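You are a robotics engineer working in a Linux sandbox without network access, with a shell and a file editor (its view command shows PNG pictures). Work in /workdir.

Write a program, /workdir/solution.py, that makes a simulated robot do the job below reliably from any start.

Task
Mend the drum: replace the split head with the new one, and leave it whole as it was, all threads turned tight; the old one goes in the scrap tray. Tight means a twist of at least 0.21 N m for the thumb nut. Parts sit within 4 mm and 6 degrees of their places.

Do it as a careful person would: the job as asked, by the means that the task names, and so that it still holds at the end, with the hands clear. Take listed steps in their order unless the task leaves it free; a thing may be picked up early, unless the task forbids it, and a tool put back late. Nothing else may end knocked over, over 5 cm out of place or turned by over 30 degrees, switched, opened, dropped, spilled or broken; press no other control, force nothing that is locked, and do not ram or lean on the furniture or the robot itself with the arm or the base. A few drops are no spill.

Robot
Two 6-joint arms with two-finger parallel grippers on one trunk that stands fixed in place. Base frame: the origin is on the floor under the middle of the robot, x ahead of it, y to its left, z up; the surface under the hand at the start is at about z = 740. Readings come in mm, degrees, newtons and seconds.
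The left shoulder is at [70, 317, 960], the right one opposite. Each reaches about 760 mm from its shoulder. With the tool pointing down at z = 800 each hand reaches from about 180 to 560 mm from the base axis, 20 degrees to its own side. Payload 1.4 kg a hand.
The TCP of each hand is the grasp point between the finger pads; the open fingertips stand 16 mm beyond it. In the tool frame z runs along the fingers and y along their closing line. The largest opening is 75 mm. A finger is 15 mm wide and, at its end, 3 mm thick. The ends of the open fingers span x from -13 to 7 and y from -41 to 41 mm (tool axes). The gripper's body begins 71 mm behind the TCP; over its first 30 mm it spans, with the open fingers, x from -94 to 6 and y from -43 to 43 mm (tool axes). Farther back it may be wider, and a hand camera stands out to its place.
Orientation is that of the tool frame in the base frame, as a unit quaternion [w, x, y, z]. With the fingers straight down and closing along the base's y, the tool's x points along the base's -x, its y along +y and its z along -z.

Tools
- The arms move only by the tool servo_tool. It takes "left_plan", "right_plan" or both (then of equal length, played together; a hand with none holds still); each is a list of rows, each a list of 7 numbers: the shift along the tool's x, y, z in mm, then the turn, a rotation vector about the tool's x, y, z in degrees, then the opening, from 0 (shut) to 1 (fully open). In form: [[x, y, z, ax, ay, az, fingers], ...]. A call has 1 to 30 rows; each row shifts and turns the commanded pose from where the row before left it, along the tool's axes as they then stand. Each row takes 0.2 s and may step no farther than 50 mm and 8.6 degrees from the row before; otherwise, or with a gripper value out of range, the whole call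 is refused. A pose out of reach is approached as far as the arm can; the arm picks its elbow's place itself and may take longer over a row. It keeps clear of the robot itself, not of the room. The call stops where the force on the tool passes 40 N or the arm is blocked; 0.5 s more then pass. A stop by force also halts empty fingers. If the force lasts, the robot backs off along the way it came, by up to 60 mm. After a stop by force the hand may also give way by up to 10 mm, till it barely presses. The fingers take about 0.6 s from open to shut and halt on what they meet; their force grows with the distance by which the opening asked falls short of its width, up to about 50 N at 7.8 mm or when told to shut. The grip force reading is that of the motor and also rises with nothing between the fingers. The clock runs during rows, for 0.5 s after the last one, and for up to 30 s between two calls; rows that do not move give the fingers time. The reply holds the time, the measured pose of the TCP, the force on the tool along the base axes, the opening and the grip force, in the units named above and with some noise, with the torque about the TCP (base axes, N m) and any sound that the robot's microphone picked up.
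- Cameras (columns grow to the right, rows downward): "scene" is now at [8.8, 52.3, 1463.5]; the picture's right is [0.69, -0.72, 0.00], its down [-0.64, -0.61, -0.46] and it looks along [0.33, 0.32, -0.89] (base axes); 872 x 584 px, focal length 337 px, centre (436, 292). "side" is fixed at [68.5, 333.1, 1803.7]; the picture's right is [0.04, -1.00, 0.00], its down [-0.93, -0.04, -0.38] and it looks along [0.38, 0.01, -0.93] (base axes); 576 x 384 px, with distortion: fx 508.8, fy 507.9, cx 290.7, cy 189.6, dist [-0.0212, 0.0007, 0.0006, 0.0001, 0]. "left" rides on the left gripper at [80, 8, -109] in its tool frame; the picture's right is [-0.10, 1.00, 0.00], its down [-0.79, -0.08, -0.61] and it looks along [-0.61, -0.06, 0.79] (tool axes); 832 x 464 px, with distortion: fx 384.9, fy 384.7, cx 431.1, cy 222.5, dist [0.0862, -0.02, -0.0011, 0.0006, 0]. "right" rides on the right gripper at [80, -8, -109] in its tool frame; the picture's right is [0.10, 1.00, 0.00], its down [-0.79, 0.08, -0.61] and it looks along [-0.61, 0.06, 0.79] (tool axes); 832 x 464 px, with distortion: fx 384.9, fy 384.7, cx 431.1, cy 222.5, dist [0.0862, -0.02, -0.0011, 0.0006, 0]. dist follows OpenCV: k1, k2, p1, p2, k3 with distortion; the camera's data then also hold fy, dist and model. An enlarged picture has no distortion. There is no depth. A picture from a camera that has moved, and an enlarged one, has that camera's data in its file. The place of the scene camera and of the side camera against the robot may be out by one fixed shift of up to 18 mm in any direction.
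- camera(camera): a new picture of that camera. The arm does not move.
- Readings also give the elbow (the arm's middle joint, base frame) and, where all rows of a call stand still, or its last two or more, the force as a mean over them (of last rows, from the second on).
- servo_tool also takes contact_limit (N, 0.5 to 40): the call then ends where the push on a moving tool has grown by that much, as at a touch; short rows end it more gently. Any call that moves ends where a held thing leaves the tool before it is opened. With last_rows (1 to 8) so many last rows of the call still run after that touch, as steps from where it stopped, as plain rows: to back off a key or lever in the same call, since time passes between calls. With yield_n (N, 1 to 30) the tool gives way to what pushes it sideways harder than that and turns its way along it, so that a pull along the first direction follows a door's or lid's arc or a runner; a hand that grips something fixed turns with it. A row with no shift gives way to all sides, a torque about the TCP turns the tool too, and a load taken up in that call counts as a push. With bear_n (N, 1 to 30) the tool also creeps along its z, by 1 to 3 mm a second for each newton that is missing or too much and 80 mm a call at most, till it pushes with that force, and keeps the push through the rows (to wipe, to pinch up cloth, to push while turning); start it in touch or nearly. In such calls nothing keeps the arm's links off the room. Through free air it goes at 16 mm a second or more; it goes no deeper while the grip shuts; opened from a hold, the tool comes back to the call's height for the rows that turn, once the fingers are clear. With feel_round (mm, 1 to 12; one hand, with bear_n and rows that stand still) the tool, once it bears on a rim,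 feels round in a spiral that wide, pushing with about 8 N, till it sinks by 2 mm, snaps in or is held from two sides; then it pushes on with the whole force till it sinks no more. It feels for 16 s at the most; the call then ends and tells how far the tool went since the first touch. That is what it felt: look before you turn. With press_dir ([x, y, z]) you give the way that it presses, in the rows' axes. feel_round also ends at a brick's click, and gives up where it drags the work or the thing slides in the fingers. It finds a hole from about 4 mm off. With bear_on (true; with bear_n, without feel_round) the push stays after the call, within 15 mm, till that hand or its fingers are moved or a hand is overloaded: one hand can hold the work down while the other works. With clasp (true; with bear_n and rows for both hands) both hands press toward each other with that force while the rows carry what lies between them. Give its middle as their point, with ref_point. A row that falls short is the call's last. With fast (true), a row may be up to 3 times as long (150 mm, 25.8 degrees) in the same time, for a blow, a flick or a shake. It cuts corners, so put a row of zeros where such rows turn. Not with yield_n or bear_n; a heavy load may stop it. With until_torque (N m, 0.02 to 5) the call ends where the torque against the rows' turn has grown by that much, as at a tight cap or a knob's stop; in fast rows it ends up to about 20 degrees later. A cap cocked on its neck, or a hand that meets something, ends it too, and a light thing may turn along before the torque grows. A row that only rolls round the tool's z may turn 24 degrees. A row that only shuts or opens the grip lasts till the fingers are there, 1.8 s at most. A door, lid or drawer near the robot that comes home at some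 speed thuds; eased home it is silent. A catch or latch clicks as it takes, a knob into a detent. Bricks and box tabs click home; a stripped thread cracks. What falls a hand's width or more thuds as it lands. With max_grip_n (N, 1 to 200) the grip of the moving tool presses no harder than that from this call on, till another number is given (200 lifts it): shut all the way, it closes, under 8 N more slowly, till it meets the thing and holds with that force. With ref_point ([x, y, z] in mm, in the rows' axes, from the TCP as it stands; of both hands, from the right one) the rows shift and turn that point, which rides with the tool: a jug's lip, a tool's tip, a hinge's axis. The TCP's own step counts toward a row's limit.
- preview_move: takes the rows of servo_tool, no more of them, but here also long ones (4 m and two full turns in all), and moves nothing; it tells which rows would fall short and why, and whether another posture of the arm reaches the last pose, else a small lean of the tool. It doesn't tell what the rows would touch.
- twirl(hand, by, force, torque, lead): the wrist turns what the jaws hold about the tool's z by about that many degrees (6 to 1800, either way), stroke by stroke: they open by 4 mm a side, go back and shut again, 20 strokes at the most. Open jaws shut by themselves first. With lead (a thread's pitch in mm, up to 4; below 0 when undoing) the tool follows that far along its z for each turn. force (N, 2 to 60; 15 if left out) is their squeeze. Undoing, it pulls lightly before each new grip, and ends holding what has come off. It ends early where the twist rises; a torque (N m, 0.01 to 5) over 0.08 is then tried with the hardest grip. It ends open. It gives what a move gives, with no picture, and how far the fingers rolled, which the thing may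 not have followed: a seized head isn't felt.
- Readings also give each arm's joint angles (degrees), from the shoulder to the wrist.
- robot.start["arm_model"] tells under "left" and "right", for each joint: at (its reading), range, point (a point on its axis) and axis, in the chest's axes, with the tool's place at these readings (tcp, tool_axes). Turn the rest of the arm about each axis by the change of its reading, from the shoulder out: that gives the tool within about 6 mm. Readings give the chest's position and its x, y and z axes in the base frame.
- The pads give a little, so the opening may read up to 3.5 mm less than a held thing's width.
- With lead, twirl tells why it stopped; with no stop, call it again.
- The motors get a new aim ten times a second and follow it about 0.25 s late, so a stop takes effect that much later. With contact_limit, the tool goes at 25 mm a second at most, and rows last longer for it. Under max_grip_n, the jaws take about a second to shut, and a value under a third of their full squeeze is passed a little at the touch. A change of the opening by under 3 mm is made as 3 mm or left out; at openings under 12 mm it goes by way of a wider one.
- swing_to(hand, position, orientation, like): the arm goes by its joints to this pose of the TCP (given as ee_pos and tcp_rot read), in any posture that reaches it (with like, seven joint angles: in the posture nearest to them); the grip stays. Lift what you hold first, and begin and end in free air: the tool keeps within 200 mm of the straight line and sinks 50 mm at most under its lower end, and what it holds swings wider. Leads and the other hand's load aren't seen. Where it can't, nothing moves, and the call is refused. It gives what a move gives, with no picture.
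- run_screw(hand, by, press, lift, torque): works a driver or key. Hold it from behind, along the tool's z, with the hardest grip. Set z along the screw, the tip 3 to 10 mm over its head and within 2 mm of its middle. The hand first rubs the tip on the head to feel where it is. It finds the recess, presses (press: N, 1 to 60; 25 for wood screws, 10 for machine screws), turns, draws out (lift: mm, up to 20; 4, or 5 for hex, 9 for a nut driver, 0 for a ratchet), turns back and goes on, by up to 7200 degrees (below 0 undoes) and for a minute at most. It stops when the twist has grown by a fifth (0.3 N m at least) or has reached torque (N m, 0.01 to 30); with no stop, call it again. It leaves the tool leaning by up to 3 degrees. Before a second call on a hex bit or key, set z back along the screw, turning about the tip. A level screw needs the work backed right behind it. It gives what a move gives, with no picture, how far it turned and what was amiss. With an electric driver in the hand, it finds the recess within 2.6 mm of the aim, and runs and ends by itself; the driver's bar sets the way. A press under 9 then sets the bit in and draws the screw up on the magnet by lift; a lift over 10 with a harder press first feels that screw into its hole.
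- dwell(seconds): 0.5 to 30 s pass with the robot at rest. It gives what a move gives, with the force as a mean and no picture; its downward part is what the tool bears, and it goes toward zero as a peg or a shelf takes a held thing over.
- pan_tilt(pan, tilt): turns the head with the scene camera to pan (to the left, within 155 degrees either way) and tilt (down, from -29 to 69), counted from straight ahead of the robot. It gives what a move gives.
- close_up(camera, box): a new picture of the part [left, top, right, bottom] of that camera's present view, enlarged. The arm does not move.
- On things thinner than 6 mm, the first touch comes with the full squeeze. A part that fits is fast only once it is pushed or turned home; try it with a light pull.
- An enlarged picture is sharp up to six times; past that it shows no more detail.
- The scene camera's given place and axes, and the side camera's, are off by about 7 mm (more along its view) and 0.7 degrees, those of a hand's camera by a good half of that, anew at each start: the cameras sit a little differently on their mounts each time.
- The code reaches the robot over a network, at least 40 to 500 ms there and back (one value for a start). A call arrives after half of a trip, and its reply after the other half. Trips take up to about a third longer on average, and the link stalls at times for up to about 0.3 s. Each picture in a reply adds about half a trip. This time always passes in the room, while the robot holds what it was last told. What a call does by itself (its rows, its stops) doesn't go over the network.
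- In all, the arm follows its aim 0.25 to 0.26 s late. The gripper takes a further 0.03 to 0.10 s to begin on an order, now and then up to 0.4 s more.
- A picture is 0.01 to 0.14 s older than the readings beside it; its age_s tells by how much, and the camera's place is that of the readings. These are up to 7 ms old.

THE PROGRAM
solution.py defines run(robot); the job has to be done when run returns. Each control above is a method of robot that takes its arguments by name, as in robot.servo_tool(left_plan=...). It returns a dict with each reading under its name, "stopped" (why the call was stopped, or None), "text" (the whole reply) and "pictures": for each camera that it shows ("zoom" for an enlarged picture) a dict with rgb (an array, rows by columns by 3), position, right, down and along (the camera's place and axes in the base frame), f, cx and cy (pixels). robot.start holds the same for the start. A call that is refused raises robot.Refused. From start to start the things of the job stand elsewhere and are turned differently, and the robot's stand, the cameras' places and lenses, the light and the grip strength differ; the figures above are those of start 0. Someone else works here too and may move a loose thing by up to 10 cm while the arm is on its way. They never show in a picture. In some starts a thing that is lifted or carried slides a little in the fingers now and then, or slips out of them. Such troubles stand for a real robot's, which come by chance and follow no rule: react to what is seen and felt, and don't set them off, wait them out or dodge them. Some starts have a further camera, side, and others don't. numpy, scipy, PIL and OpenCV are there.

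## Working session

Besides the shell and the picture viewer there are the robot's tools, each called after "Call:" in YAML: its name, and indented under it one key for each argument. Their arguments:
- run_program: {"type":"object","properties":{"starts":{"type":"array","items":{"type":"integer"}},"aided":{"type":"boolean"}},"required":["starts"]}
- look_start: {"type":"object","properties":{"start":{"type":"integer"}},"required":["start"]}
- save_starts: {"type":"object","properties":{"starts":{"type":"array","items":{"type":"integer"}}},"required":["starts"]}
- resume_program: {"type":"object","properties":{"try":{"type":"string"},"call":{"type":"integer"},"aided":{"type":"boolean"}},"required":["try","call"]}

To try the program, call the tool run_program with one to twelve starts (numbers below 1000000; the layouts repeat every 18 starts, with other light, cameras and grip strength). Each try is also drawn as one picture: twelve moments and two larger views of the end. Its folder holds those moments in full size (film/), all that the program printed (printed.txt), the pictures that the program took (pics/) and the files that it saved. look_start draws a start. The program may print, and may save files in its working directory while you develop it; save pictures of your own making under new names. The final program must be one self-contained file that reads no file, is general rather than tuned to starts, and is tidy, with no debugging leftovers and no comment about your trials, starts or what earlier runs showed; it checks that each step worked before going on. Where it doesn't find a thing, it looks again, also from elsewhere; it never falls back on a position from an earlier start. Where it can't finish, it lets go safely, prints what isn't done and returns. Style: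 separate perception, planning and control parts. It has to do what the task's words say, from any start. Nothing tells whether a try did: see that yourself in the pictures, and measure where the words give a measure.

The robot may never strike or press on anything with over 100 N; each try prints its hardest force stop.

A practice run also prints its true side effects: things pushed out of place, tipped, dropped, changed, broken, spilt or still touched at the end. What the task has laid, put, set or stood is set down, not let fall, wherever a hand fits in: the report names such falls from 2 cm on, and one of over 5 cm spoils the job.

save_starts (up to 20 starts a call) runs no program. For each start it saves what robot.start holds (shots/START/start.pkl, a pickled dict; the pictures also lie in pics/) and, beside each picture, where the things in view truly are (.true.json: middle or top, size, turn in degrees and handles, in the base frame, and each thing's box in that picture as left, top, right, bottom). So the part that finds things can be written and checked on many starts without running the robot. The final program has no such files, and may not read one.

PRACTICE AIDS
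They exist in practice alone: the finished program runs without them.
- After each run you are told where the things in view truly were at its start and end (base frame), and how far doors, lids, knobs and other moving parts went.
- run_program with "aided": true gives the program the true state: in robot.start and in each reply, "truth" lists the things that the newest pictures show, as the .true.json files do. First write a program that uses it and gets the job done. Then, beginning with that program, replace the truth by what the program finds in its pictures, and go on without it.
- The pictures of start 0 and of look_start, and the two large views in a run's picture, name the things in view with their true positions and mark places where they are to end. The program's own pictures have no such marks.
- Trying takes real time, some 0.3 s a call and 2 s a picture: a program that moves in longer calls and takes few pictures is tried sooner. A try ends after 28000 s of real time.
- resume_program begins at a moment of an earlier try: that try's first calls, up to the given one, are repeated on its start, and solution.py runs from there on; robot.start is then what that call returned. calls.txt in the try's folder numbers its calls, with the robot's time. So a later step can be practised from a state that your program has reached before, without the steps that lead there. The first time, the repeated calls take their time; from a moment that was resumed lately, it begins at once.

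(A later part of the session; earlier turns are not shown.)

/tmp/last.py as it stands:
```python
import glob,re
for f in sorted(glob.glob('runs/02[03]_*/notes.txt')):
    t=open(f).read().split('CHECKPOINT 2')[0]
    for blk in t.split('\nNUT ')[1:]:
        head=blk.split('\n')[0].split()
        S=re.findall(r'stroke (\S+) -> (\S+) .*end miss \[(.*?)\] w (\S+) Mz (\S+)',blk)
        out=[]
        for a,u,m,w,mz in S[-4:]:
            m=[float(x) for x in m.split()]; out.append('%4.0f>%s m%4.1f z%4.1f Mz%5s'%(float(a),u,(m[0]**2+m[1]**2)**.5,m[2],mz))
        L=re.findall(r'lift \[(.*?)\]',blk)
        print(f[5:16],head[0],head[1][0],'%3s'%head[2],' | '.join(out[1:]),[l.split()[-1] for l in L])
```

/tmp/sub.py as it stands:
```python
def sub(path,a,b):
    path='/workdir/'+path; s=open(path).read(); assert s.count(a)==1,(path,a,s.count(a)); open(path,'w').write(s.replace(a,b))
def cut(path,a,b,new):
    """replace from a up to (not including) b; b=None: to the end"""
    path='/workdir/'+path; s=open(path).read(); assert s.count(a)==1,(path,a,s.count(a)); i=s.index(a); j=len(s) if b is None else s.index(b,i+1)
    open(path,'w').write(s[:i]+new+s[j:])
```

```bash
cd /workdir && cat src/45_plans.py
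```

```text
# ======================================================================================
# Planning: grips, strokes and parking places
# ======================================================================================

PINCH = np.array([-1.0, 0.0, 10.0])     # where the pads take a small thing, in the tool's frame
TIPS = np.array([0.5, 0.0, 16.0])       # the middle between the fingertips
KNOB_GRIP, BARREL_GRIP = 32.7, 8.0      # heights of the pinch over a nut's foot
NUT_CLEAR, NUT_WIDE = 42.0, 55.0        # openings at which the fingers pass round a knob on its rod, and on the table
ASIDE = (0, -25, 25, -50, 50, -80, 80)  # turns of a hand away from its arm's own line, the handiest first


def nut_grip(foot, azimuth, lean):
    return shift(*(foot + KNOB_GRIP * UP)) @ tool_turn(azimuth, lean) @ shift(*-PINCH)


def held_lean(load_pose):
    """The lean of the hand at which a nut that it holds is upright."""
    return np.degrees(np.arctan2(-load_pose[0, 2], -load_pose[2, 2]))


def carrying(load_pose, place, azimuth, lying=False):
    """The tool pose that has a held nut standing, or lying along the azimuth, at a place."""
    lean = held_lean(load_pose)
    R = tool_turn(azimuth, lean - 90 * np.sign(lean) * lying)
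    if not lying:
        R = turn(*np.degrees(np.cross((R @ load_pose)[:3, 2], UP))) @ R
    nut = R @ load_pose
    return shift(*(place - np.r_[middle_of(NUT, nut)[:2], apply(nut, NUT.rim)[:, 2].min()])) @ R


class Pinch:
    """How a loose nut is taken: by which arm, at what azimuth and lean of the hand, and how far from its foot."""

    def __init__(self, side, azimuth, lean, height=KNOB_GRIP):
        self.side, self.azimuth, self.lean, self.height = side, azimuth, lean, height

    def pose(self, nut):
        square = wrap(heading(nut[:, 2]) - self.azimuth, 180) * (abs(nut[2, 2]) < 0.95)
        return shift(*apply(nut, self.height * UP)) @ tool_turn(self.azimuth + square, self.lean) @ shift(*-PINCH)

    def held(self, T):
        """A nut's pose in the tool's frame once the fingers have centred it and turned it square to them."""
        return shift(*(apply(T, self.height * UP) * [1, 0, 1])) @ inv(tool_turn(0, held_lean(T))) @ shift(z=-self.height)


class Strokes:
    """How a nut is turned: by which arm, at what lean of the hand, and between which azimuths."""

    def __init__(self, side, lean, lo, hi):
        self.side, self.lean, self.lo, self.hi = side, lean, lo, hi
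        self.middle, self.span = (lo + hi) / 2, hi - lo


def plan_strokes(world, reaches, i):
    """The longest stroke on the nut of one rod, with a hand as upright as can be; None if there is none."""
    options = []
    for reach, lean in itertools.product(reaches, (0, 8, 16, 24, 30, 36, -10)):
        azimuths = heading(world.rod(i) - reach.kin.base) + np.arange(-105, 106, 5.0)
        ok = np.ones(len(azimuths), bool)
        for height, slack in ((NUT_SEAT, 0), (NUT_SEAT, 12), (NUT_SEAT + 24, 0)):
            foot = world.rod(i, height) + slack * direction(azimuths.mean())
            q = reach.joints(np.array([nut_grip(foot, a, lean) for a in azimuths]))
            ok &= reach.room(q, NUT_CLEAR, [f"rod {i}", f"knob {i}"], margin=5) > 1.5
        ends = np.flatnonzero(np.diff(np.r_[0, ok, 0])).reshape(-1, 2)
        options += [Strokes(reach.side, lean, azimuths[a], azimuths[b - 1]) for a, b in ends if b - a > 8]
    return max(options, key=lambda s: s.span - 1.5 * abs(s.lean), default=None)


def pinch_ease(world, reach, name, pinches):
    poses = np.array([pinch.pose(world.pose(name)) for pinch in pinches])
    return np.minimum(reach.ease(poses, NUT_WIDE, [name]), reach.ease(shift(z=30) @ poses, NUT_WIDE, [name]))


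def plan_slip(world, reach, i, load_pose):
    """The azimuth at which a hand best lowers a held nut over its rod; None if it cannot."""
    if not -14 < held_lean(load_pose) < 38:
        return None
    aside = np.arange(-100, 101, 10.0)
    azimuths = heading(world.rod(i) - reach.kin.base) + aside
    poses = [[carrying(load_pose, world.rod(i, height), a) for a in azimuths] for height in (NUT_SEAT, ROD_TOP + 30)]
    ease = reach.holding().ease(poses, NUT_CLEAR, [f"rod {i}"]).min(0)
    return azimuths[np.argmax(np.minimum(ease, 10) - np.abs(aside) / 25)] if ease.max() > 4 else None


def plan_fetch(world, reaches, i):
    """A pinch on a standing nut with which it can be lowered over its rod; None if there is none.
    The arm that will turn the nut is preferred, and a lean at which its camera sees the barrel."""
    turner = getattr(plan_strokes(world, reaches, i), "side", None)
    for reach in sorted(reaches, key=lambda reach: reach.side != turner):
        line = heading(world.place(NUTS[i])[:3, 3] - reach.kin.base)
        for lean in (16, 8, 24, 32, 0, -10):
            pinches = [Pinch(reach.side, line + aside, lean) for aside in ASIDE]
            ease = pinch_ease(world, reach, NUTS[i], pinches)
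            if ease.max() > 3 and plan_slip(world, reach, i, inv(nut_grip(np.zeros(3), 0, lean))) is not None:
                return pinches[np.argmax(ease > min(ease.max() - 1, 10))]
    return None


def plan_righting(world, reaches, name):
    """The pinch on a nut, however it lies, that leaves it nearest to upright in the hand; None if there is none."""
    nut, options = world.pose(name), []
    for reach in reaches:
        line = heading(nut[:3, 3] - reach.kin.base)
        azimuths = line + np.array(ASIDE) if abs(nut[2, 2]) >= 0.95 else heading(nut[:, 2]) + np.array([0, 180])
        height = BARREL_GRIP if tilt_of(nut) > 120 else KNOB_GRIP - 2
        pinches = [Pinch(reach.side, azimuth, lean, height) for azimuth in azimuths for lean in range(-45, 46, 3)]
        for pinch, ease in zip(pinches, pinch_ease(world, reach, name, pinches)):
            lean = held_lean(inv(pinch.pose(nut)) @ nut)
            if ease > 1.5 and abs(lean) < 140:
                options.append((abs(lean - 3) - min(ease, 6), pinch))
    return min(options, key=lambda option: option[0])[1] if options else None


def plan_nut_order(world, reaches, side, rods, crosswise=False):
    """An order of the rods that changes arms least often, beginning with the arm on the given side."""
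    sides = {i: getattr(plan_strokes(world, reaches, i), "side", None) for i in rods}

    def cost(order):
        used = [side, *(sides[i] for i in order)]
        crossing = len(order) < 4 or abs(order[0] - order[1]) == 2
        return sum(a != b for a, b in zip(used[:-1], used[1:])) + 9 * (crosswise and not crossing)
    return min(itertools.permutations(rods), key=cost)


def plan_view(reach, mount, target, turned=0.0, distance=250.0, lean=10.0):
    """Joint values from which the hand's camera has the target beyond its fingertips; None if there are none.
    turned counts from the arm's own line to the target."""
    sight, line = rotvec((0, -28, 0)) @ UP, heading(target - reach.kin.base)
    options = [(abs(a) / 15 + abs(b - lean) / 10 + abs(d) / 25, tool_turn(line + turned + a, b), distance + d)
               for a in (0, -20, 20, -45, 45) for b in (-10, 0, 10, 20, 30, 40, 50, 60) for d in (0, -30, 30, -60, 60, 110)]
    options.sort(key=lambda option: option[0])
    q = reach.joints(np.array([shift(*(target - apply(R, mount[:3, 3] + d * sight))) @ R for _, R, d in options]))
    good = np.flatnonzero(reach.room(q, 75) > 20)
    return q[good[0]] if len(good) else None


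def free_places(world, radius, height, near, keep_out=()):
    """Bare places on the table for a round thing, the handiest first; keep_out holds balls that the arms need."""
    places = np.dstack([TopView.GRID, np.full(TopView.CELLS, TABLE)])[::3, ::3].reshape(-1, 3)
    edge = TopView.lookup(world.table, world.on_map(places)) - radius
    bare = (edge > 12) & (np.abs(apply(inv(world.place("tray")), places)).max(1) > TRAY_HALF)
    places, edge = places[bare], edge[bare]
    balls = np.column_stack([places + 15 * UP, np.full(len(places), radius)])
    gap = np.minimum(world.clearance(balls, ["table"]), body_clearance(balls)) - 35
    for x in (x for x in keep_out if x[2] - x[3] < TABLE + height + 40):
        beside = np.hypot(*(places - x[:3]).T[:2]) - radius
        gap = np.minimum(gap, corner_distance(beside - 15, x[2] - TABLE - height) - x[3] - 12)
    cost = np.linalg.norm(places - near, axis=1) - 3 * np.minimum(edge, 70) - 3 * np.minimum(gap, 30) - 12 * np.minimum(gap, 0)
    return places[gap > -25][np.argsort(cost[gap > -25])]


def spots(reach, places, grips, width, apart=80.0):
    """Yields places where a held thing can be set down, well apart, each with the tool pose for it.
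    grips(place) lists the tool poses to choose from."""
    places = places[np.linalg.norm(places - reach.kin.base, axis=1) < 760]
    while len(places):
        poses = np.array(grips(places[0]))
        ease = np.minimum(reach.ease(poses, width, ["table"]), reach.ease(shift(z=50) @ poses, width))
        ease *= reach.holding().ease(poses, width) > 2
        if ease.max() > 8:
            yield places[0], poses[np.argmax(ease > min(ease.max() - 1, 12))]
        places = places[np.linalg.norm(places - places[0], axis=1) > (apart if ease.max() > 8 else 15)]


def plan_nut_spot(world, reach, load_pose, near, keep_out):
    """(place, azimuth, lying) for setting a held nut down; None if there is no place. A nut that the hand cannot
    stand upright is laid across the arm's line, from where a second pinch can."""
    places = free_places(world, KNOB_RADIUS + 10, NUT_HEIGHT, near, keep_out)
    for lying, asides in ((False, ASIDE), (True, (-80, 80, -55, 55))):
        def grips(place):
            return [carrying(load_pose, place, heading(place - reach.kin.base) + aside, lying) for aside in asides]
        if abs(abs(held_lean(load_pose)) - 90 * lying) < 55:
            for place, T in spots(reach, places, grips, NUT_WIDE + 5):
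                return place, heading(T[:, 1]) - 90, lying
    return None


# --- the hoop

HOOP_CLEAR = 24.0                       # opening at which the fingers pass on both sides of the hoop's wall
FITTED = ("drum", "fitted hoop", *(f"knob {i}" for i in range(4)))


def hoop_grips(lean):
    """Tool poses in the hoop's frame that pinch its wall from above between two ears, the best first."""
    at = shift(HOOP_WALL, 0, 10.5 + 5 * np.sin(np.radians(lean)))
    return np.array([quarter @ turn(z=45 + aside) @ at @ tool_turn(way, lean) @ shift(*-TIPS)
                     for aside in (0, -15, 15) for way in (90, -90) for quarter in QUARTERS])


def hoop_ease(reach, poses, ignore):
    return np.minimum(reach.ease(poses, HOOP_CLEAR, ignore), reach.ease(shift(z=45) @ poses, HOOP_CLEAR, ignore))


def hoop_merit(world, reach, poses, eye):
    """How well tool poses suit the hoop on the drum: they are free, and the scene camera sees past the arm."""
    ease = hoop_ease(reach, poses, FITTED)
    hidden = reach.hidden_share(shift(z=25) @ poses, apply(world.place("drum", ROD_TOP), HOOP.rim), eye)
    return np.where(ease > 5, ease - 30 * hidden, -np.inf)


def quarter_merits(world, reach, grips, eye):
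    """The merit of each grip for each quarter turn of the hoop on the drum; its former turn is preferred."""
    drum = world.place("drum", HOOP_SEAT)
    return np.array([hoop_merit(world, reach, drum @ quarter @ grips, eye) - 8 * (k > 0) for k, quarter in enumerate(QUARTERS)])


def plan_hoop_quarter(world, reach, grip, eye):
    return QUARTERS[quarter_merits(world, reach, grip[None], eye).argmax()]


def hoop_takes(world, reach, eye):
    """Yields (cost, grip) for each lean at which a hand can take the hoop from where it lies and work at the drum."""
    ignore = FITTED if "hoop" in world.fitted else ["hoop"]
    for lean in (0, 15, 30):
        grips = hoop_grips(lean)
        ease = hoop_ease(reach, world.pose("hoop") @ grips, ignore)
        merit = quarter_merits(world, reach, grips, eye).max(0) + np.minimum(ease - 8, 0) - np.arange(len(grips)) / 16
        merit[ease < 3] = -np.inf
        if merit.max() > -np.inf:
            yield lean / 3 - merit.max() / 2, grips[merit.argmax()]


def plan_hoop_take(world, reaches, eye):
    """(side, grip) for taking the hoop; None if no arm can."""
    options = [(cost, reach.side, grip) for reach in reaches for cost, grip in hoop_takes(world, reach, eye)]
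    note('  hoop take', [(round(o[0]), o[1][0]) for o in options])  #DBG
    return min(options, key=lambda option: option[0])[1:] if options else None


# --- the heads

class SideGrip:
    """A hand that points at a head from the side and a little from above, one finger over its edge and one under it."""

    def __init__(self, side, roll, azimuth, pitch):
        self.side, self.roll, self.azimuth, self.pitch = side, roll, azimuth, pitch
        self.ahead, self.turn = direction(azimuth), tool_turn(azimuth, 90 - pitch, roll)

    def edge(self, centre):
        return centre - HEAD_RADIUS * self.ahead

    def pose(self, edge, depth, width):
        """The tool pose that has a point on the lower pad, so far behind its tip, at an opening."""
        return shift(*edge) @ self.turn @ shift(-TIPS[0], np.sign(self.turn[2, 1]) * width / 2, depth - TIPS[2])


HEAD_CLEAR = 34.0                       # opening at which the fingers pass round a head's edge
HEAD_WAYS = (("drum", "tray"), ("rest", "drum"))
SHALLOW, DEEP = 8.0, 18.0               # how far the lower finger reaches under a head on the shell, and on its rest


def tray_edge(world, grip):
    """Where the near edge of a head lies when the head is at the tray's far side."""
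    tray = world.place("tray", TRAY_FLOOR)
    room = (TRAY_HALF - 10 - HEAD_RADIUS) / np.abs(grip.ahead @ tray[:3, :2]).max()
    return grip.edge(tray[:3, 3] + room * grip.ahead)


def head_stations(world, where, grip):
    """The tool poses that the hand passes through as it takes or leaves a head, and what it may touch there."""
    if where == "drum":
        edge, ignore = grip.edge(world.place("drum", HEAD_SEAT)[:3, 3]), FITTED
        steps = (-4, SHALLOW), (-4, -20), (25, -25), (160 * np.sin(np.radians(grip.pitch)) + 20, DEEP)
    elif where == "rest":
        edge, ignore = grip.edge(world.place("new head", NEW_HEAD_LEVEL)[:3, 3]), ("new head", *FITTED[1:])
        steps = (-4, DEEP), (-4, -20), (25, -25), (70, DEEP)
    else:
        edge, ignore = tray_edge(world, grip), FITTED[1:]
        steps = (2 * HEAD_RADIUS * np.sin(np.radians(grip.pitch)) + 35, SHALLOW), (25, SHALLOW), (32, -12), (70, -12)
    return [grip.pose(edge + rise * UP, depth, HEAD_CLEAR) for rise, depth in steps], ignore


def plan_side_grip(world, reach, roll, where):
    """(cost, grip) of the flattest free side grip at the drum, the rest or the tray."""
    best = np.inf, None
    for pitch in {"drum": (10, 14, 18, 22, 26), "rest": (10, 14, 18, 22), "tray": (20, 26, 32, 38, 44, 50)}[where]:
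        grips = [SideGrip(reach.side, roll, azimuth, pitch) for azimuth in range(-150, 151, 3)]
        stations = [head_stations(world, where, grip) for grip in grips]
        ease = reach.ease([poses for poses, _ in stations], HEAD_CLEAR, stations[0][1]).min(1)
        ease = np.minimum(ease, (np.roll(ease, 1) + ease + np.roll(ease, -1)).clip(0) / 3 + 1)
        cost = pitch / (3 if where == "tray" else 1) - 1.5 * min(ease.max(), 9)
        if ease.max() > 2.5 and cost < best[0]:
            best = cost, grips[ease.argmax()]
        if ease.max() >= 9:
            break
    return best


def plan_head_move(world, reaches, source, target):
    """(cost, grip, grip): the side grips of one arm at the two ends of a head's way; None where there are none."""
    options = [(999.0, None, None)]
    for reach, roll in itertools.product(reaches, (-90, 90)):
        cost, take = plan_side_grip(world, reach, roll, source)
        if take:
            more, leave = plan_side_grip(world, reach, roll, target)
            options.append((cost + more, take, leave))
    return min(options, key=lambda option: option[0])


def head_room(world, reaches):
    """Balls for the room that the hands and the heads will need as the heads are changed."""
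    balls = [np.zeros((0, 4))]
    for way in HEAD_WAYS:
        for where, grip in zip(way, filter(None, plan_head_move(world, reaches, *way)[1:])):
            reach = next(reach for reach in reaches if reach.side == grip.side)
            balls += list(reach.balls(reach.joints(np.array(head_stations(world, where, grip)[0])), HEAD_CLEAR))
            note('  head plan', where, grip.side, grip.roll, grip.azimuth, grip.pitch)  #DBG
    return np.vstack(balls)


def plan_hoop_spot(world, reaches, side, grip, start):
    """(cost, pose) of the place on the table where a hand, coming from a tool pose, parks the hoop so that it least
    hinders the change of heads."""
    carrier = next(reach for reach in reaches if reach.side == side).holding(rim_balls(HOOP, inv(grip)))
    places = free_places(world, EAR_REACH - 12, HOOP_HEIGHT, world.place("drum")[:3, 3])
    found = spots(carrier, places, lambda place: [upright(*place, yaw) @ grip for yaw in range(0, 360, 20)], HOOP_CLEAR)
    options = [(np.inf, None)]
    for rank, (_, T) in enumerate(itertools.islice(found, 3)):
        cost = 2 * rank + 60 * (not carrier.goes_plainly(start, shift(z=25) @ T))
        world.stand("hoop's place", T @ inv(grip))
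        options.append((cost + sum(plan_head_move(world, reaches, *way)[0] for way in HEAD_WAYS), T @ inv(grip)))
        world.remove("hoop's place")
    return min(options, key=lambda option: option[0])


def plan_hoop(world, reaches, eye):
    """(side, grip, the hoop's pose on the table) for taking the hoop off the drum; None if no arm can."""
    options = []
    for reach in reaches:
        for cost, grip in hoop_takes(world, reach, eye):
            more, spot = plan_hoop_spot(world, reaches, reach.side, grip, shift(z=60) @ world.pose("hoop") @ grip)
            options += [(cost + more, reach.side, grip, spot)] * (spot is not None)
            if any(option[1] == reach.side for option in options) and min(option[0] for option in options) < 16:
                break
    note('  hoop options', [(round(o[0]), o[1][0], o[3][:2, 3].round()) for o in options])  #DBG
    return min(options, key=lambda option: option[0])[1:] if options else None
```

```bash
cd /workdir && cat src/40_world.py; ls /tmp/sub.py /tmp/last.py; ls runs | tail -14
```

```text
# ======================================================================================
# Planning: what stands where, and how far an arm keeps from it
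# ======================================================================================

PARKED = np.array([75.0, -17, 15, 72, 0, 0])            # of the left arm; the right one is its mirror image


def corner_distance(beside, above):
    """Signed distance from a prism, given the distances from its side and from its end."""
    return np.hypot(np.maximum(beside, 0), np.maximum(above, 0)) + np.minimum(np.maximum(beside, above), 0)


def body_clearance(balls):
    """The gap between each ball (x, y, z, radius) and the room that the robot keeps free round its plate and trunk."""
    x, y, z, radius = np.moveaxis(balls, -1, 0)
    plate = corner_distance(np.maximum(x - PLATE[1, 0], np.abs(y) - PLATE[1, 1]), np.maximum(z - PLATE[1, 2], PLATE[0, 2] - z))
    return np.minimum(plate - 14, np.hypot(x, y) - 90) - radius


class World:
    """All that is known of the table and the parts. A part is fitted to the drum, stands somewhere, is held or is lost."""

    def __init__(self):
        self.estimator = Estimator()
        self.table = self.leaflet = None                    # top views of the distance to the edge of each
        self.surveyed = None                                # where the drum stood in those top views
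        self.fitted = dict(AS_FOUND)                        # name: pose in the drum's frame
        self.standing = {}                                  # name: pose in the frame of its place on the table
        self.lost = {}                                      # name: pose at which it was last known
        self.touched = False                                # whether a hand was at the drum since it was last seen

    def place(self, name, height=0.0):
        return self.estimator.place(name, height)

    def pose(self, name):
        if name in self.fitted:
            return self.place("drum") @ self.fitted[name]
        return self.place(name) @ self.standing.get(name, np.eye(4))

    def stand(self, name, T, sigma=(3, 3, 2)):
        self.estimator.put(name, T, sigma)
        self.standing[name] = inv(self.place(name)) @ T

    def toppled(self, name):
        return name in self.standing and tilt_of(self.standing[name]) > 0.1

    def stands_on(self, name, level):
        return name in self.standing and not self.toppled(name) and abs(self.standing[name][2, 3] - level) < 1

    def remove(self, name):
        self.fitted.pop(name, None)
        self.standing.pop(name, None)

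    def lose(self, name, T):
        self.remove(name)
        self.lost[name] = T

    def touch(self):
        self.estimator.doubt("drum", 2, 1)
        self.touched = True

    def rod(self, i, height=0.0, drum="drum"):
        return (self.place(drum) @ rod_pose(i, height))[:3, 3]

    def astray(self):
        """The drum's pose against the place where it belongs."""
        return inv(self.place("home")) @ self.place("drum")

    def on_map(self, P):
        return P - self.place("survey")[:3, 3] + self.surveyed

    def ground(self, point):
        """The height at which a part that is let go over a point comes to lie."""
        if flat_distance(point, self.place("drum")[:3, 3]) < HEAD_RADIUS:
            return HEAD_SEAT + HEAD_HEIGHT
        if "rest" in self.standing and flat_distance(point, self.place("rest")[:3, 3]) < 35:
            return NEW_HEAD_LEVEL
        return TRAY_FLOOR if np.abs(apply(inv(self.place("tray")), point)[:2]).max() < TRAY_HALF else 0.0

    def lay(self, name, T):
        """Note a part that was found at a pose; one that lies about level on the ground is taken to do so exactly."""
        level = self.ground(T[:3, 3])
        flat = tilt_of(T) < (25 if name in NUTS else 3.5) and abs(T[2, 3] - TABLE - level) < 9 and level < HEAD_SEAT
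        self.stand(name, levelled(T, TABLE + level) if flat else T)

    def vacant(self, name, middle):
        """Whether a lost part can have its middle at a point: off the leaflet, and not in the place of a like part."""
        like = [other for other in (*self.standing, *(set(self.fitted) & set(NUTS)))
                if other != name and not isinstance(SHAPES[other], Block) and (other in NUTS) == (name in NUTS)]
        return (TopView.lookup(self.leaflet, self.on_map(middle)) > 0
                and all(np.linalg.norm(middle_of(SHAPES[other], self.pose(other)) - middle) > 24 for other in like))

    def cylinders(self):
        """(name, foot, radius, height) of upright cylinders that hold the round things."""
        middle, hoop_on = self.place("drum")[:3, 3], "hoop" in self.fitted
        out = [("drum", middle, HEAD_RADIUS, HEAD_SEAT + HEAD_HEIGHT)]
        out += [("fitted hoop", middle, HEAD_RADIUS, HOOP_SEAT + HOOP_HEIGHT)] * hoop_on
        for i, nut in enumerate(NUTS):
            foot = self.rod(i)
            out += [("lug", foot, 10, 46), (f"rod {i}", foot, 4, ROD_TOP)] + [("fitted hoop", foot, 13, NUT_SEAT)] * hoop_on
            if nut in self.fitted:
                out.append((f"knob {i}", foot, KNOB_RADIUS, self.fitted[nut][2, 3] + NUT_HEIGHT))
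        for name in self.standing:
            shape, T = SHAPES[name], self.pose(name)
            middle, cos, sin = middle_of(shape, T), abs(T[2, 2]), np.hypot(*T[:2, 2])
            out.append((name, middle * [1, 1, 0] + TABLE * UP, shape.radius + sin * shape.height / 4,
                        middle[2] - TABLE + cos * shape.height / 2 + sin * shape.radius))
        return out

    def clearance(self, balls, ignore=()):
        """The gap between each ball (x, y, z, radius) and the nearest obstacle."""
        def prism(side, top):
            return corner_distance(side, P[..., 2] - top)

        P = balls[..., :3]
        gap = P[..., 2] - (-np.inf if "table" in ignore else TABLE)
        if self.leaflet is not None:
            gap = np.minimum(gap, prism(TopView.lookup(self.leaflet, self.on_map(P)), TABLE + LEAFLET_HEIGHT) - 15)
        if "tray" in self.estimator.slots and "tray" not in ignore:
            wall = np.abs(np.abs(apply(inv(self.place("tray")), P)[..., :2]).max(-1) - TRAY_HALF + 2.5) - 2.5
            gap = np.minimum(gap, prism(wall, TABLE + TRAY_HEIGHT))
        for name, foot, radius, height in self.cylinders() if "drum" in self.estimator.slots else []:
            if name not in ignore:
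                gap = np.minimum(gap, prism(np.hypot(P[..., 0] - foot[0], P[..., 1] - foot[1]) - radius, TABLE + height))
        return gap - balls[..., 3]


def hand_balls(width):
    """Balls (x, y, z, radius) in the tool's frame that stand for the fingers, the gripper and its camera."""
    levels, backs, thick = np.array(Fingers.SECTIONS)[::-1].T
    balls = []
    for z in (16, 9, 2, -5, -11, -18, -26, -36, -48, -62):
        back = np.interp(z, levels, backs)
        balls += [(x, s * (width / 2 + np.interp(z, levels, thick)), z, 0)
                  for x in np.linspace(back, 6, int((6 - back) / 16) + 2) for s in (-1, 1)]
    balls += [(x, y, z, 0) for x in (-94, -44, 6) for y in (-44, 0, 44) for z in (-71, -101)]
    return np.array(balls + [(-44, 0, -125, 38), (-44, 0, -160, 38), (30, 0, -135, 18), (80, 0, -112, 31)], float)


def rim_balls(shape, T):
    return np.column_stack([apply(T, shape.rim), np.zeros(len(shape.rim))])


class Reach:
    """Which poses one arm can take and how clear of everything it then is."""

    HAND = np.array([(-4, 0, 2, 16), (-12, 0, -20, 26), (-28, 0, -46, 40), (-44, 0, -88, 62), (-44, 0, -135, 48),
                     (30, 0, -130, 28), (80, 0, -112, 35)], float)

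    def __init__(self, world, side, kin):
        self.world, self.side, self.kin = world, side, kin
        self.load = np.zeros((0, 4))                        # balls of a held thing in the tool's frame
        self.other_arm = np.zeros((0, 4))

    def holding(self, balls=()):
        """This arm as it would be with another load, or with none."""
        other = copy.copy(self)
        other.load = np.reshape(balls, (-1, 4))
        return other

    def joints(self, T):
        return self.world.estimator.joints(self.side, T)

    def tool(self, q):
        return self.world.estimator.tool(self.side, q)

    def balls(self, q, width, as_read=False):
        """Balls in the base frame for the hand, its load and the forearm, at rows of joint values."""
        T = self.kin.forward(q) if as_read else self.tool(q)
        hand = np.vstack([hand_balls(width), self.load])
        _, elbow, first, wrist = self.kin.frames(q)[0]
        links = np.stack([wrist, first, (2 * first + elbow) / 3, (first + 2 * elbow) / 3, elbow], -2)
        P = np.concatenate([hand[:, :3] @ np.swapaxes(T[..., :3, :3], -1, -2) + T[..., None, :3, 3], links], -2)
        radii = np.broadcast_to(np.r_[hand[:, 3], 44, 44, 40, 40, 45], P.shape[:-1])
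        return np.concatenate([P, radii[..., None]], -1)

    def bulk(self, q):
        """(centres, radii) of balls that fill the whole arm, for what it hides from the scene camera."""
        T, points = self.tool(q), self.kin.frames(q)[0]
        hand = self.HAND[:, :3] @ np.swapaxes(T[..., :3, :3], -1, -2) + T[..., None, :3, 3]
        links = [np.linspace(a, b, n, axis=-2) for a, b, n in zip(points[:-1], points[1:], (6, 7, 3))]
        return np.concatenate([hand, *links], -2), np.r_[self.HAND[:, 3], np.full(16, 44)]

    def hidden_share(self, poses, points, eye):
        """For each tool pose, the share of some points that the arm hides from an eye."""
        centres, radii = self.bulk(self.joints(np.asarray(poses)))
        rays = (eye - points) / np.linalg.norm(eye - points, axis=-1, keepdims=True)
        beside = np.linalg.norm(np.cross(centres[..., None, :] - points, rays), axis=-1)
        return (beside < radii[:, None]).any(-2).mean(-1)

    def room(self, q, width, ignore=(), margin=3.0):
        """Least gap for each row of joint values; far below zero where they are out of reach."""
        q = np.asarray(q)
        gaps = np.full(q.shape[:-1], -999.0)
        ok = self.kin.margin(q) > margin
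        if ok.any():
            balls = self.balls(q[ok], width)
            gap = np.minimum(self.world.clearance(balls, ignore), body_clearance(self.balls(q[ok], width, as_read=True)))
            for x in self.other_arm:
                gap = np.minimum(gap, np.linalg.norm(balls[..., :3] - x[:3], axis=-1) - balls[..., 3] - x[3])
            hand, upper_arm = balls[:, :-5], np.linspace(self.kin.base, balls[:, -1, :3], 4)[:3, :, None]
            own = np.linalg.norm(hand[..., :3] - upper_arm, axis=-1).min(0) - hand[..., 3] - 50
            gaps[ok] = np.minimum(gap.min(-1), own.min(-1))
        return gaps

    def ease(self, poses, width, ignore=()):
        """How freely the arm takes each tool pose: its gap to things and to its joints' limits, 15 at the most."""
        q = self.joints(np.asarray(poses))
        return np.minimum(np.minimum(self.room(q, width, ignore), self.kin.margin(q) - 2), 15)

    def goes_plainly(self, start, goal):
        """Whether the shut hand gets from one pose to another without a detour."""
        return Router(self, *self.joints(np.array([start, goal])), 0, 10).plain() is not None

    def route(self, start, goal, width):
        """Joint values to pass through on a clear way from start to goal; None if no way is found."""
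        for gap in (20.0, 10.0, 3.0):
            stops = Router(self, start, goal, width, gap).find()
            note('   route', stops and len(stops) - 2, 20 - gap)  #DBG
            if stops:
                return stops[1:]
        return None


class Router:
    """Finds a way in joint space that keeps a gap to everything; near its ends it may be as close as they are."""

    WEIGHTS = np.array([1, 1, 1, 0.5, 0.5, 0.35])

    def __init__(self, reach, start, goal, width, gap):
        self.reach, self.kin, self.width, self.gap = reach, reach.kin, width, gap
        self.ends = np.array([start, goal])
        self.end_rooms = reach.room(self.ends, width, margin=-20)
        self.end_places = self.kin.forward(self.ends)[:, :3, 3]
        self.margin = min(self.kin.margin(self.ends).min() - 1, 2)

    def clear(self, q):
        away = np.linalg.norm(self.kin.forward(q)[..., None, :3, 3] - self.end_places, axis=-1)
        need = np.minimum((self.end_rooms - 3 + 0.2 * away).min(-1), self.gap)
        return self.reach.room(q, self.width, margin=self.margin) >= need

    def passable(self, *stops):
        return all(self.clear(np.linspace(a, b, int(np.abs(b - a).max() / 2.5) + 6)).all() for a, b in zip(stops[:-1], stops[1:]))

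    def lifted(self, q, rise):
        T = self.kin.forward(q)
        inward = -direction(heading(T[:3, 3] - self.kin.base))
        for pull in (0, 40, 80, 140, -40, -80) if rise else ():
            high = self.kin.inverse(shift(*(rise * UP + pull * inward)) @ T)
            if self.kin.margin(high) > 2:
                return [high]
        return []

    def plain(self):
        """A way up, across and down; None if none of these is clear."""
        start, goal = self.ends
        for a, b in sorted(itertools.product((0, 40, 90, 160), repeat=2), key=sum):
            stops = [start, *self.lifted(start, a), *self.lifted(goal, b), goal]
            if self.passable(*stops):
                return stops
        return None

    def find(self):
        return self.plain() or self.shortened(self.search())

    def search(self):
        """Grow a random tree of ways from each end until the two meet."""
        rng = np.random.default_rng(0)
        trees = [[[end]] + [[end, q] for q in self.lifted(end, 40) if self.passable(end, q)] for end in self.ends]

        def nearest(tree, targets):
            gaps = np.linalg.norm((targets[:, None] - [way[-1] for way in tree]) * self.WEIGHTS, axis=-1)
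            return [tree[k] for k in gaps.argmin(1)], gaps.min(1)

        for _ in range(60):
            noise = rng.normal(0, (25, 35, 35, 12, 15, 60), (40, 6)) * rng.random((40, 1))
            noise[:, 3] -= noise[:, 1] + noise[:, 2]
            targets = self.ends[0] + rng.random((40, 1)) * (self.ends[1] - self.ends[0]) + noise
            for tree in trees:
                ways, gaps = nearest(tree, targets)
                tips = np.array([way[-1] for way in ways])
                steps = np.linspace(tips, tips + (targets - tips) * np.minimum(12 / gaps, 1)[:, None], 7)[1:]
                tree += [way + [q] for way, q, ok in zip(ways, steps[-1], self.clear(steps).all(0)) if ok]
            ways, gaps = nearest(trees[1], np.array([way[-1] for way in trees[0][-60:]]))
            for k in np.argsort(gaps)[:3]:
                first, second = trees[0][-60:][k], ways[k]
                if self.passable(first[-1], second[-1]):
                    return first + second[::-1]
        return None

    def shortened(self, stops):
        if stops is None:
            return None
        out, k = [stops[0]], 0
        while k < len(stops) - 1:
            k = next((j for j in range(len(stops) - 1, k + 1, -1) if self.passable(stops[k], stops[j])), k + 1)
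            out.append(stops[k])
        return out
/tmp/last.py
/tmp/sub.py
021_start0
022_start0
023_start36
023_start38
023_start39
023_start41
023_start42
023_start43
023_start44
023_start46
023_start47
023_start49
023_start50
023_start53
```

```bash
cd /workdir && for s in 39 41 42 43 46 47 49 53; do echo "== $s"; grep "MISHAP\|END\|astray" runs/023_start$s/notes.txt | cut -c1-210; done; cat /tmp/last.py; cat /tmp/sub.py
```

```text
== 39
MISHAP # 525 confirm < take < take_hoop < fit_hoop | the hoop has moved
MISHAP # 579 confirm < pick_up < fetch < fit_nuts | the first nut is not seen where it was
MISHAP # 603 confirm < pick_up < fetch < fit_nuts | the first nut is not seen where it was
MISHAP # 628 confirm < pick_up < fetch < fit_nuts | the first nut is not seen where it was
MISHAP # 653 confirm < pick_up < fetch < fit_nuts | the first nut is not seen where it was
MISHAP # 678 confirm < pick_up < fetch < fit_nuts | the first nut is not seen where it was
MISHAP # 703 confirm < pick_up < fetch < fit_nuts | the first nut is not seen where it was
astray [-5.91 -0.43] -1.4718876044757945
END t 2249.3 real 4567 cpu 319 {'swing_to': (71, 142), 'servo_tool': (758, 3517), 'pan_tilt': (57, 91), 'camera': (210, 233), 'close_up': (141, 169)}
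== 41
MISHAP # 957 _send < play < stroke < tighten < tighten_nuts | stopped in row 11 (right hand): the held thing left the tool; the commanded pose is now the measured one
astray [ 0.19 -2.58] 1.7634384609722824
END t 2110.3 real 4223 cpu 251 {'swing_to': (59, 134), 'servo_tool': (652, 3296), 'pan_tilt': (10, 32), 'camera': (192, 264), 'close_up': (84, 167)}
== 42
astray [ 2.08 -2.07] -1.2376353001556204
END t 2265.5 real 4377 cpu 247 {'swing_to': (58, 138), 'servo_tool': (682, 3415), 'pan_tilt': (8, 24), 'camera': (198, 292), 'close_up': (78, 180)}
== 43
MISHAP # 963 _send < play < glide < let_go < swing < tighten < tighten_nuts | a pose is beyond the right arm's reach
MISHAP # 1063 stroke < draw_up < tighten < tighten_nuts | the second nut is not between the fingers
astray [3.29 0.87] 0.49762761556296325
END t 2328.8 real 4738 cpu 284 {'swing_to': (62, 131), 'servo_tool': (758, 3720), 'pan_tilt': (12, 46), 'camera': (212, 280), 'close_up': (103, 193)}
== 46
MISHAP # 390 settle < regrip < take_off < remove_nuts | the fingers did not get round what they should grip
astray [-5.11 -3.33] -5.297250926797507
END t 1943.0 real 3940 cpu 280 {'swing_to': (60, 133), 'servo_tool': (728, 3087), 'pan_tilt': (12, 23), 'camera': (210, 223), 'close_up': (88, 100)}
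== 47
MISHAP # 107 play < glide < let_go < swing < regrip < take_off < remove_nuts | a pose is beyond the left arm's reach
astray [28.98  1.86] -12.035279427638539
END t 2312.7 real 4847 cpu 285 {'swing_to': (60, 141), 'servo_tool': (764, 3819), 'pan_tilt': (11, 32), 'camera': (207, 273), 'close_up': (101, 199)}
== 49
MISHAP # 759 settle < regrip < run_down < fit_nuts | the fingers did not get round what they should grip
astray [12.98 -5.25] -9.871992120653069
END t 1970.6 real 3744 cpu 240 {'swing_to': (59, 110), 'servo_tool': (716, 2963), 'pan_tilt': (12, 26), 'camera': (206, 232), 'close_up': (75, 96)}
== 53
astray [ 1.9  -0.54] 2.905102220641444
END t 2205.1 real 4333 cpu 246 {'swing_to': (57, 139), 'servo_tool': (654, 3371), 'pan_tilt': (8, 24), 'camera': (189, 277), 'close_up': (84, 194)}
import glob,re
for f in sorted(glob.glob('runs/02[03]_*/notes.txt')):
    t=open(f).read().split('CHECKPOINT 2')[0]
    for blk in t.split('\nNUT ')[1:]:
        head=blk.split('\n')[0].split()
        S=re.findall(r'stroke (\S+) -> (\S+) .*end miss \[(.*?)\] w (\S+) Mz (\S+)',blk)
        out=[]
        for a,u,m,w,mz in S[-4:]:
            m=[float(x) for x in m.split()]; out.append('%4.0f>%s m%4.1f z%4.1f Mz%5s'%(float(a),u,(m[0]**2+m[1]**2)**.5,m[2],mz))
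        L=re.findall(r'lift \[(.*?)\]',blk)
        print(f[5:16],head[0],head[1][0],'%3s'%head[2],' | '.join(out[1:]),[l.split()[-1] for l in L])
def sub(path,a,b):
    path='/workdir/'+path; s=open(path).read(); assert s.count(a)==1,(path,a,s.count(a)); open(path,'w').write(s.replace(a,b))
def cut(path,a,b,new):
    """replace from a up to (not including) b; b=None: to the end"""
    path='/workdir/'+path; s=open(path).read(); assert s.count(a)==1,(path,a,s.count(a)); i=s.index(a); j=len(s) if b is None else s.index(b,i+1)
    open(path,'w').write(s[:i]+new+s[j:])
```

```bash
cd /workdir && grep -n "MISHAP" runs/023_start39/notes.txt | head -3; awk '/MISHAP # 525/{f=1} f{print; n++} n>75{exit}' runs/023_start39/notes.txt | grep -v "travel\|route\|  core" | cut -c1-200
```

```text
482:MISHAP # 525 confirm < take < take_hoop < fit_hoop | the hoop has moved
540:MISHAP # 579 confirm < pick_up < fetch < fit_nuts | the first nut is not seen where it was
557:MISHAP # 603 confirm < pick_up < fetch < fit_nuts | the first nut is not seen where it was
MISHAP # 525 confirm < take < take_hoop < fit_hoop | the hoop has moved
 look drum s 0.4 # 531 sup 0.55 n 587 sur 1 d [-0.1 -0.1  0.2  0. ] est [420.5   7.2] 95.4 
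 look tray s 0.4 # 533 sup 0.61 n 226 sur 0 d [-0.  -0.1  0.3 -0. ] est [ 243.3 -275.8] 35.9 true [243, -276, 755] -144 0
 look first nut s 0.4 # 535 sup 0.61 n 89 sur 1 d [-0.1  1.   0.1  0. ] est [ 338.2 -100.1] -32.0 true [337, -102, 758] 69 0
 look second nut s 0.4 # 536 sup 0.71 n 79 sur 1 d [-0.6  0.8 -0.  -0. ] est [293.4 -52.8] 106.4 true [292, -57, 758] 125 0
 look fourth nut s 0.4 # 538 sup 0.71 n 109 sur 5 d [-1.9 -0.8 -0.4 -0. ] est [558.1  61. ] -57.8 true [555, 58, 758] 130 0
 look third nut s 0.4 # 540 sup 0.74 n 102 sur 1 d [0.5 0.9 0.2 0. ] est [ 466.6 -185.5] -115.8 true [464, -189, 758] 170 0
 look hoop s 0.4 # 542 sup 0.68 n 571 sur 52 d [-3.5 -5.6  0.6  0.5] est [540.  173.9] 122.1 true [547, 170, 752] -103 0
 look hoop s 6 # 542 sup 0.68 n 571 sur 2 d [-3.6 -6.1 -0.   0.5] est [540.  173.9] 122.1 true [547, 170, 752] -103 0
 look old head s 0.4 # 544 sup 0.48 n 220 sur 1 d [ 0.2 -0.4 -0.2  0. ] est [ 240.  -304.1] -0.0 true [236, -305, 752] -144 0
  hoop take [(-3, 'l'), (-2, 'l'), (3, 'l')]
 look hoop l 0.4 # 547 sup 0.52 n 306 sur 4 d [ 1.4  1.4 -0.7  0. ] est [547.1 174. ] 122.5 true [547, 170, 752] -103 0
   settle miss [-1.32  1.87  0.45] lead [0 0 0]
 held hoop # 550 sup 0.42 n 139 moved [-1.   0.  -0.2 -0.1 -3.3 -0.3] tilt 3.9 w 3.4 est [538.7 178.9 779.8] true [540, 179, 779] -98 2
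 look drum s 0.4 # 552 sup 0.56 n 586 sur 3 d [-0.3  0.   0.3  0.5] est [420.7   7.1] 95.4 true [420, 3, 783] -130 0
 held hoop # 555 sup 0.45 n 148 moved [ 0.5 -0.5 -0.5 -0.4  1.1 -3.2] tilt 2.6 w 3.4 est [418.8  13.9 853. ] true [421, 13, 854] -125 3
 look drum s 0.4 # 556 sup 0.59 n 367 sur 4 d [ 0.  -0.2 -0.   0.4] est [420.7   7.1] 95.4 true [420, 3, 783] -130 0
 sight hoop # 556 sup 0.68 n 336 moved [ 2.3 -3.4  0.6  1.1  1.3  1.3] rel [  0.6   9.8 101.5] yaw 4.5 tilt 3.4 true [421, 13, 854] -125 3 true [420, 3, 783] -130 0
 look drum s 0.4 # 558 sup 0.62 n 256 sur 0 d [ 0.1  0.1  0.  -0. ] est [420.7   7.1] 95.4 true [420, 3, 783] -130 0
 sight hoop # 558 sup 0.67 n 314 moved [ 0.3 -0.2  0.3 -0.   0.1  0.3] rel [-2.6  4.8 87.4] yaw 0.4 tilt 1.1 true [417, 8, 840] -129 1 true [420, 3, 783] -130 0
HOVER 0 [ 4.98  2.79 88.83  4.29  2.09 88.47  5.01  1.41 85.88  5.71  2.11 86.23] miss [4.72 2.33] 0.1
 look drum s 0.4 # 561 sup 0.63 n 267 sur 3 d [-0.1 -0.1  0.2  0.4] est [420.7   7.1] 95.4 true [420, 3, 783] -130 0
 sight hoop # 561 sup 0.67 n 315 moved [-0.2 -0.   0.3 -0.1 -0.  -0.1] rel [-2.4  1.  87.9] yaw -0.3 tilt 1.4 true [417, 4, 840] -130 1 true [420, 3, 783] -130 0
HOVER 1 [ 1.24  1.69 89.95  1.81  2.26 89.02  1.28  2.84 85.83  0.71  2.27 86.77] miss [1.47 2.31] -0.2
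 look drum s 0.4 # 564 sup 0.60 n 275 sur 3 d [-0.1 -0.2  0.3  0.4] est [420.6   7.1] 95.4 true [420, 3, 783] -130 0
 sight hoop # 564 sup 0.67 n 318 moved [-0.1  0.5 -0.   0.1 -0.1 -0.1] rel [-1.8 -1.5 86.6] yaw 0.0 tilt 1.8 true [418, 2, 839] -130 2 true [420, 3, 783] -130 0
HOVER 2 [-1.38  2.02 89.08 -1.46  1.94 88.45 -1.32  1.89 84.19 -1.24  1.97 84.82] miss [-1.27  1.42] 0.2
 look drum s 0.4 # 567 sup 0.60 n 292 sur 2 d [-1.  -0.5 -0.3  0.8] est [420.7   7.1] 95.4 true [420, 3, 783] -130 0
 sight hoop # 567 sup 0.68 n 330 moved [-1.4  1.4 -0.1  0.  -0.1 -0.2] rel [-0.9  0.4 85.4] yaw -0.3 tilt 2.0 true [419, 4, 837] -130 2 true [420, 3, 783] -130 0
HOVER 3 [ 0.49  0.34 88.09  0.94  0.79 87.51  0.57  1.29 82.72  0.11  0.83 83.3 ] miss [ 1.93 -0.59] -0.1
 look drum s 0.4 # 570 sup 0.61 n 230 sur 1 d [-0.   0.2  0.6 -0. ] est [420.7   7.1] 95.4 true [420, 3, 783] -130 0
 sight hoop # 570 sup 0.64 n 316 moved [ 0.7 -0.5  0.1  0.1  0.1  0.1] rel [ 1.6 -0.1 69.8] yaw 0.0 tilt 0.5 true [422, 3, 822] -130 0 true [420, 3, 783] -130 0
DOWN 3 [-0.28 -1.54 70.05 -0.32 -1.59 70.62 -0.28 -1.62 69.55 -0.24 -1.58 68.97] [ 3.5 -2.2  2. ]
 look drum s 0.4 # 575 sup 0.47 n 910 sur 1 d [-0.4 -1.3  0.3 -0. ] est [420.7   7. ] 95.4 
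 fitted hoop 575 sup 0.55 n 571 [-0.42 -1.58  0.22  0.11 -0.07 -0.03]
CHECKPOINT 6 575 put the thumb nuts back t 1064.6 real 2072
PICK first nut left -105 16 32.7 tilt 0
 look first nut l 0.4 # 579 sup 0.35 n 46 sur 0 d [ 0.1 -0.3  0.1 -0. ] est [338.6 -99.3] -32.0 true [337, -102, 758] 69 0
 look first nut l 6 # 579 sup 0.35 n 46 sur 0 d [ 0.2 -0.5 -0.1  0. ] est [338.6 -99.3] -32.0 true [337, -102, 758] 69 0
MISHAP # 579 confirm < pick_up < fetch < fit_nuts | the first nut is not seen where it was
 look drum s 0.4 # 586 sup 0.48 n 910 sur 1 d [-0.3 -1.3  0.3 -0.1] est [420.7   7. ] 95.4 
 look tray s 0.4 # 588 sup 0.61 n 226 sur 0 d [-0.  -0.1  0.2 -0. ] est [ 243.2 -276. ] 35.9 true [243, -276, 755] -144 0
 look second nut s 0.4 # 590 sup 0.70 n 79 sur 1 d [ 0.3  0.4 -0.2  0. ] est [293.  -53.4] 106.4 true [292, -57, 758] 125 0
 look fourth nut s 0.4 # 592 sup 0.77 n 87 sur 1 d [-0.3 -0.4 -0.2 -0. ] est [556.9  61.8] -57.8 true [555, 58, 758] 130 0
 look third nut s 0.4 # 594 sup 0.73 n 102 sur 0 d [0.1 0.2 0.1 0. ] est [ 466.9 -186.1] -115.8 true [464, -189, 758] 170 0
 look old head s 0.4 # 596 sup 0.48 n 220 sur 0 d [ 0.  -0.  -0.3  0. ] est [ 240.  -304.4] -0.0 true [236, -305, 752] -144 0
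 fallen first nut # 598 sup 0.69 n 84 sur 0 est [ 344.3 -100.4  766.7] tilt 45 toward 169 true [337, -102, 758] 69 0
 fallen first nut # 599 sup 0.64 n 88 sur 0 est [337.7 -99.4 761. ] tilt 1 toward 105 true [337, -102, 758] 69 0
PICK first nut left -105 16 32.7 tilt 0
 look first nut l 0.4 # 603 sup 0.34 n 47 sur 0 d [ 0.2 -0.1 -0.   0. ] est [337.8 -99.8] -0.0 true [337, -102, 758] 69 0
 look first nut l 6 # 603 sup 0.34 n 47 sur 0 d [ 0.2 -0.1 -0.   0. ] est [337.8 -99.8] -0.0 true [337, -102, 758] 69 0
MISHAP # 603 confirm < pick_up < fetch < fit_nuts | the first nut is not seen where it was
```

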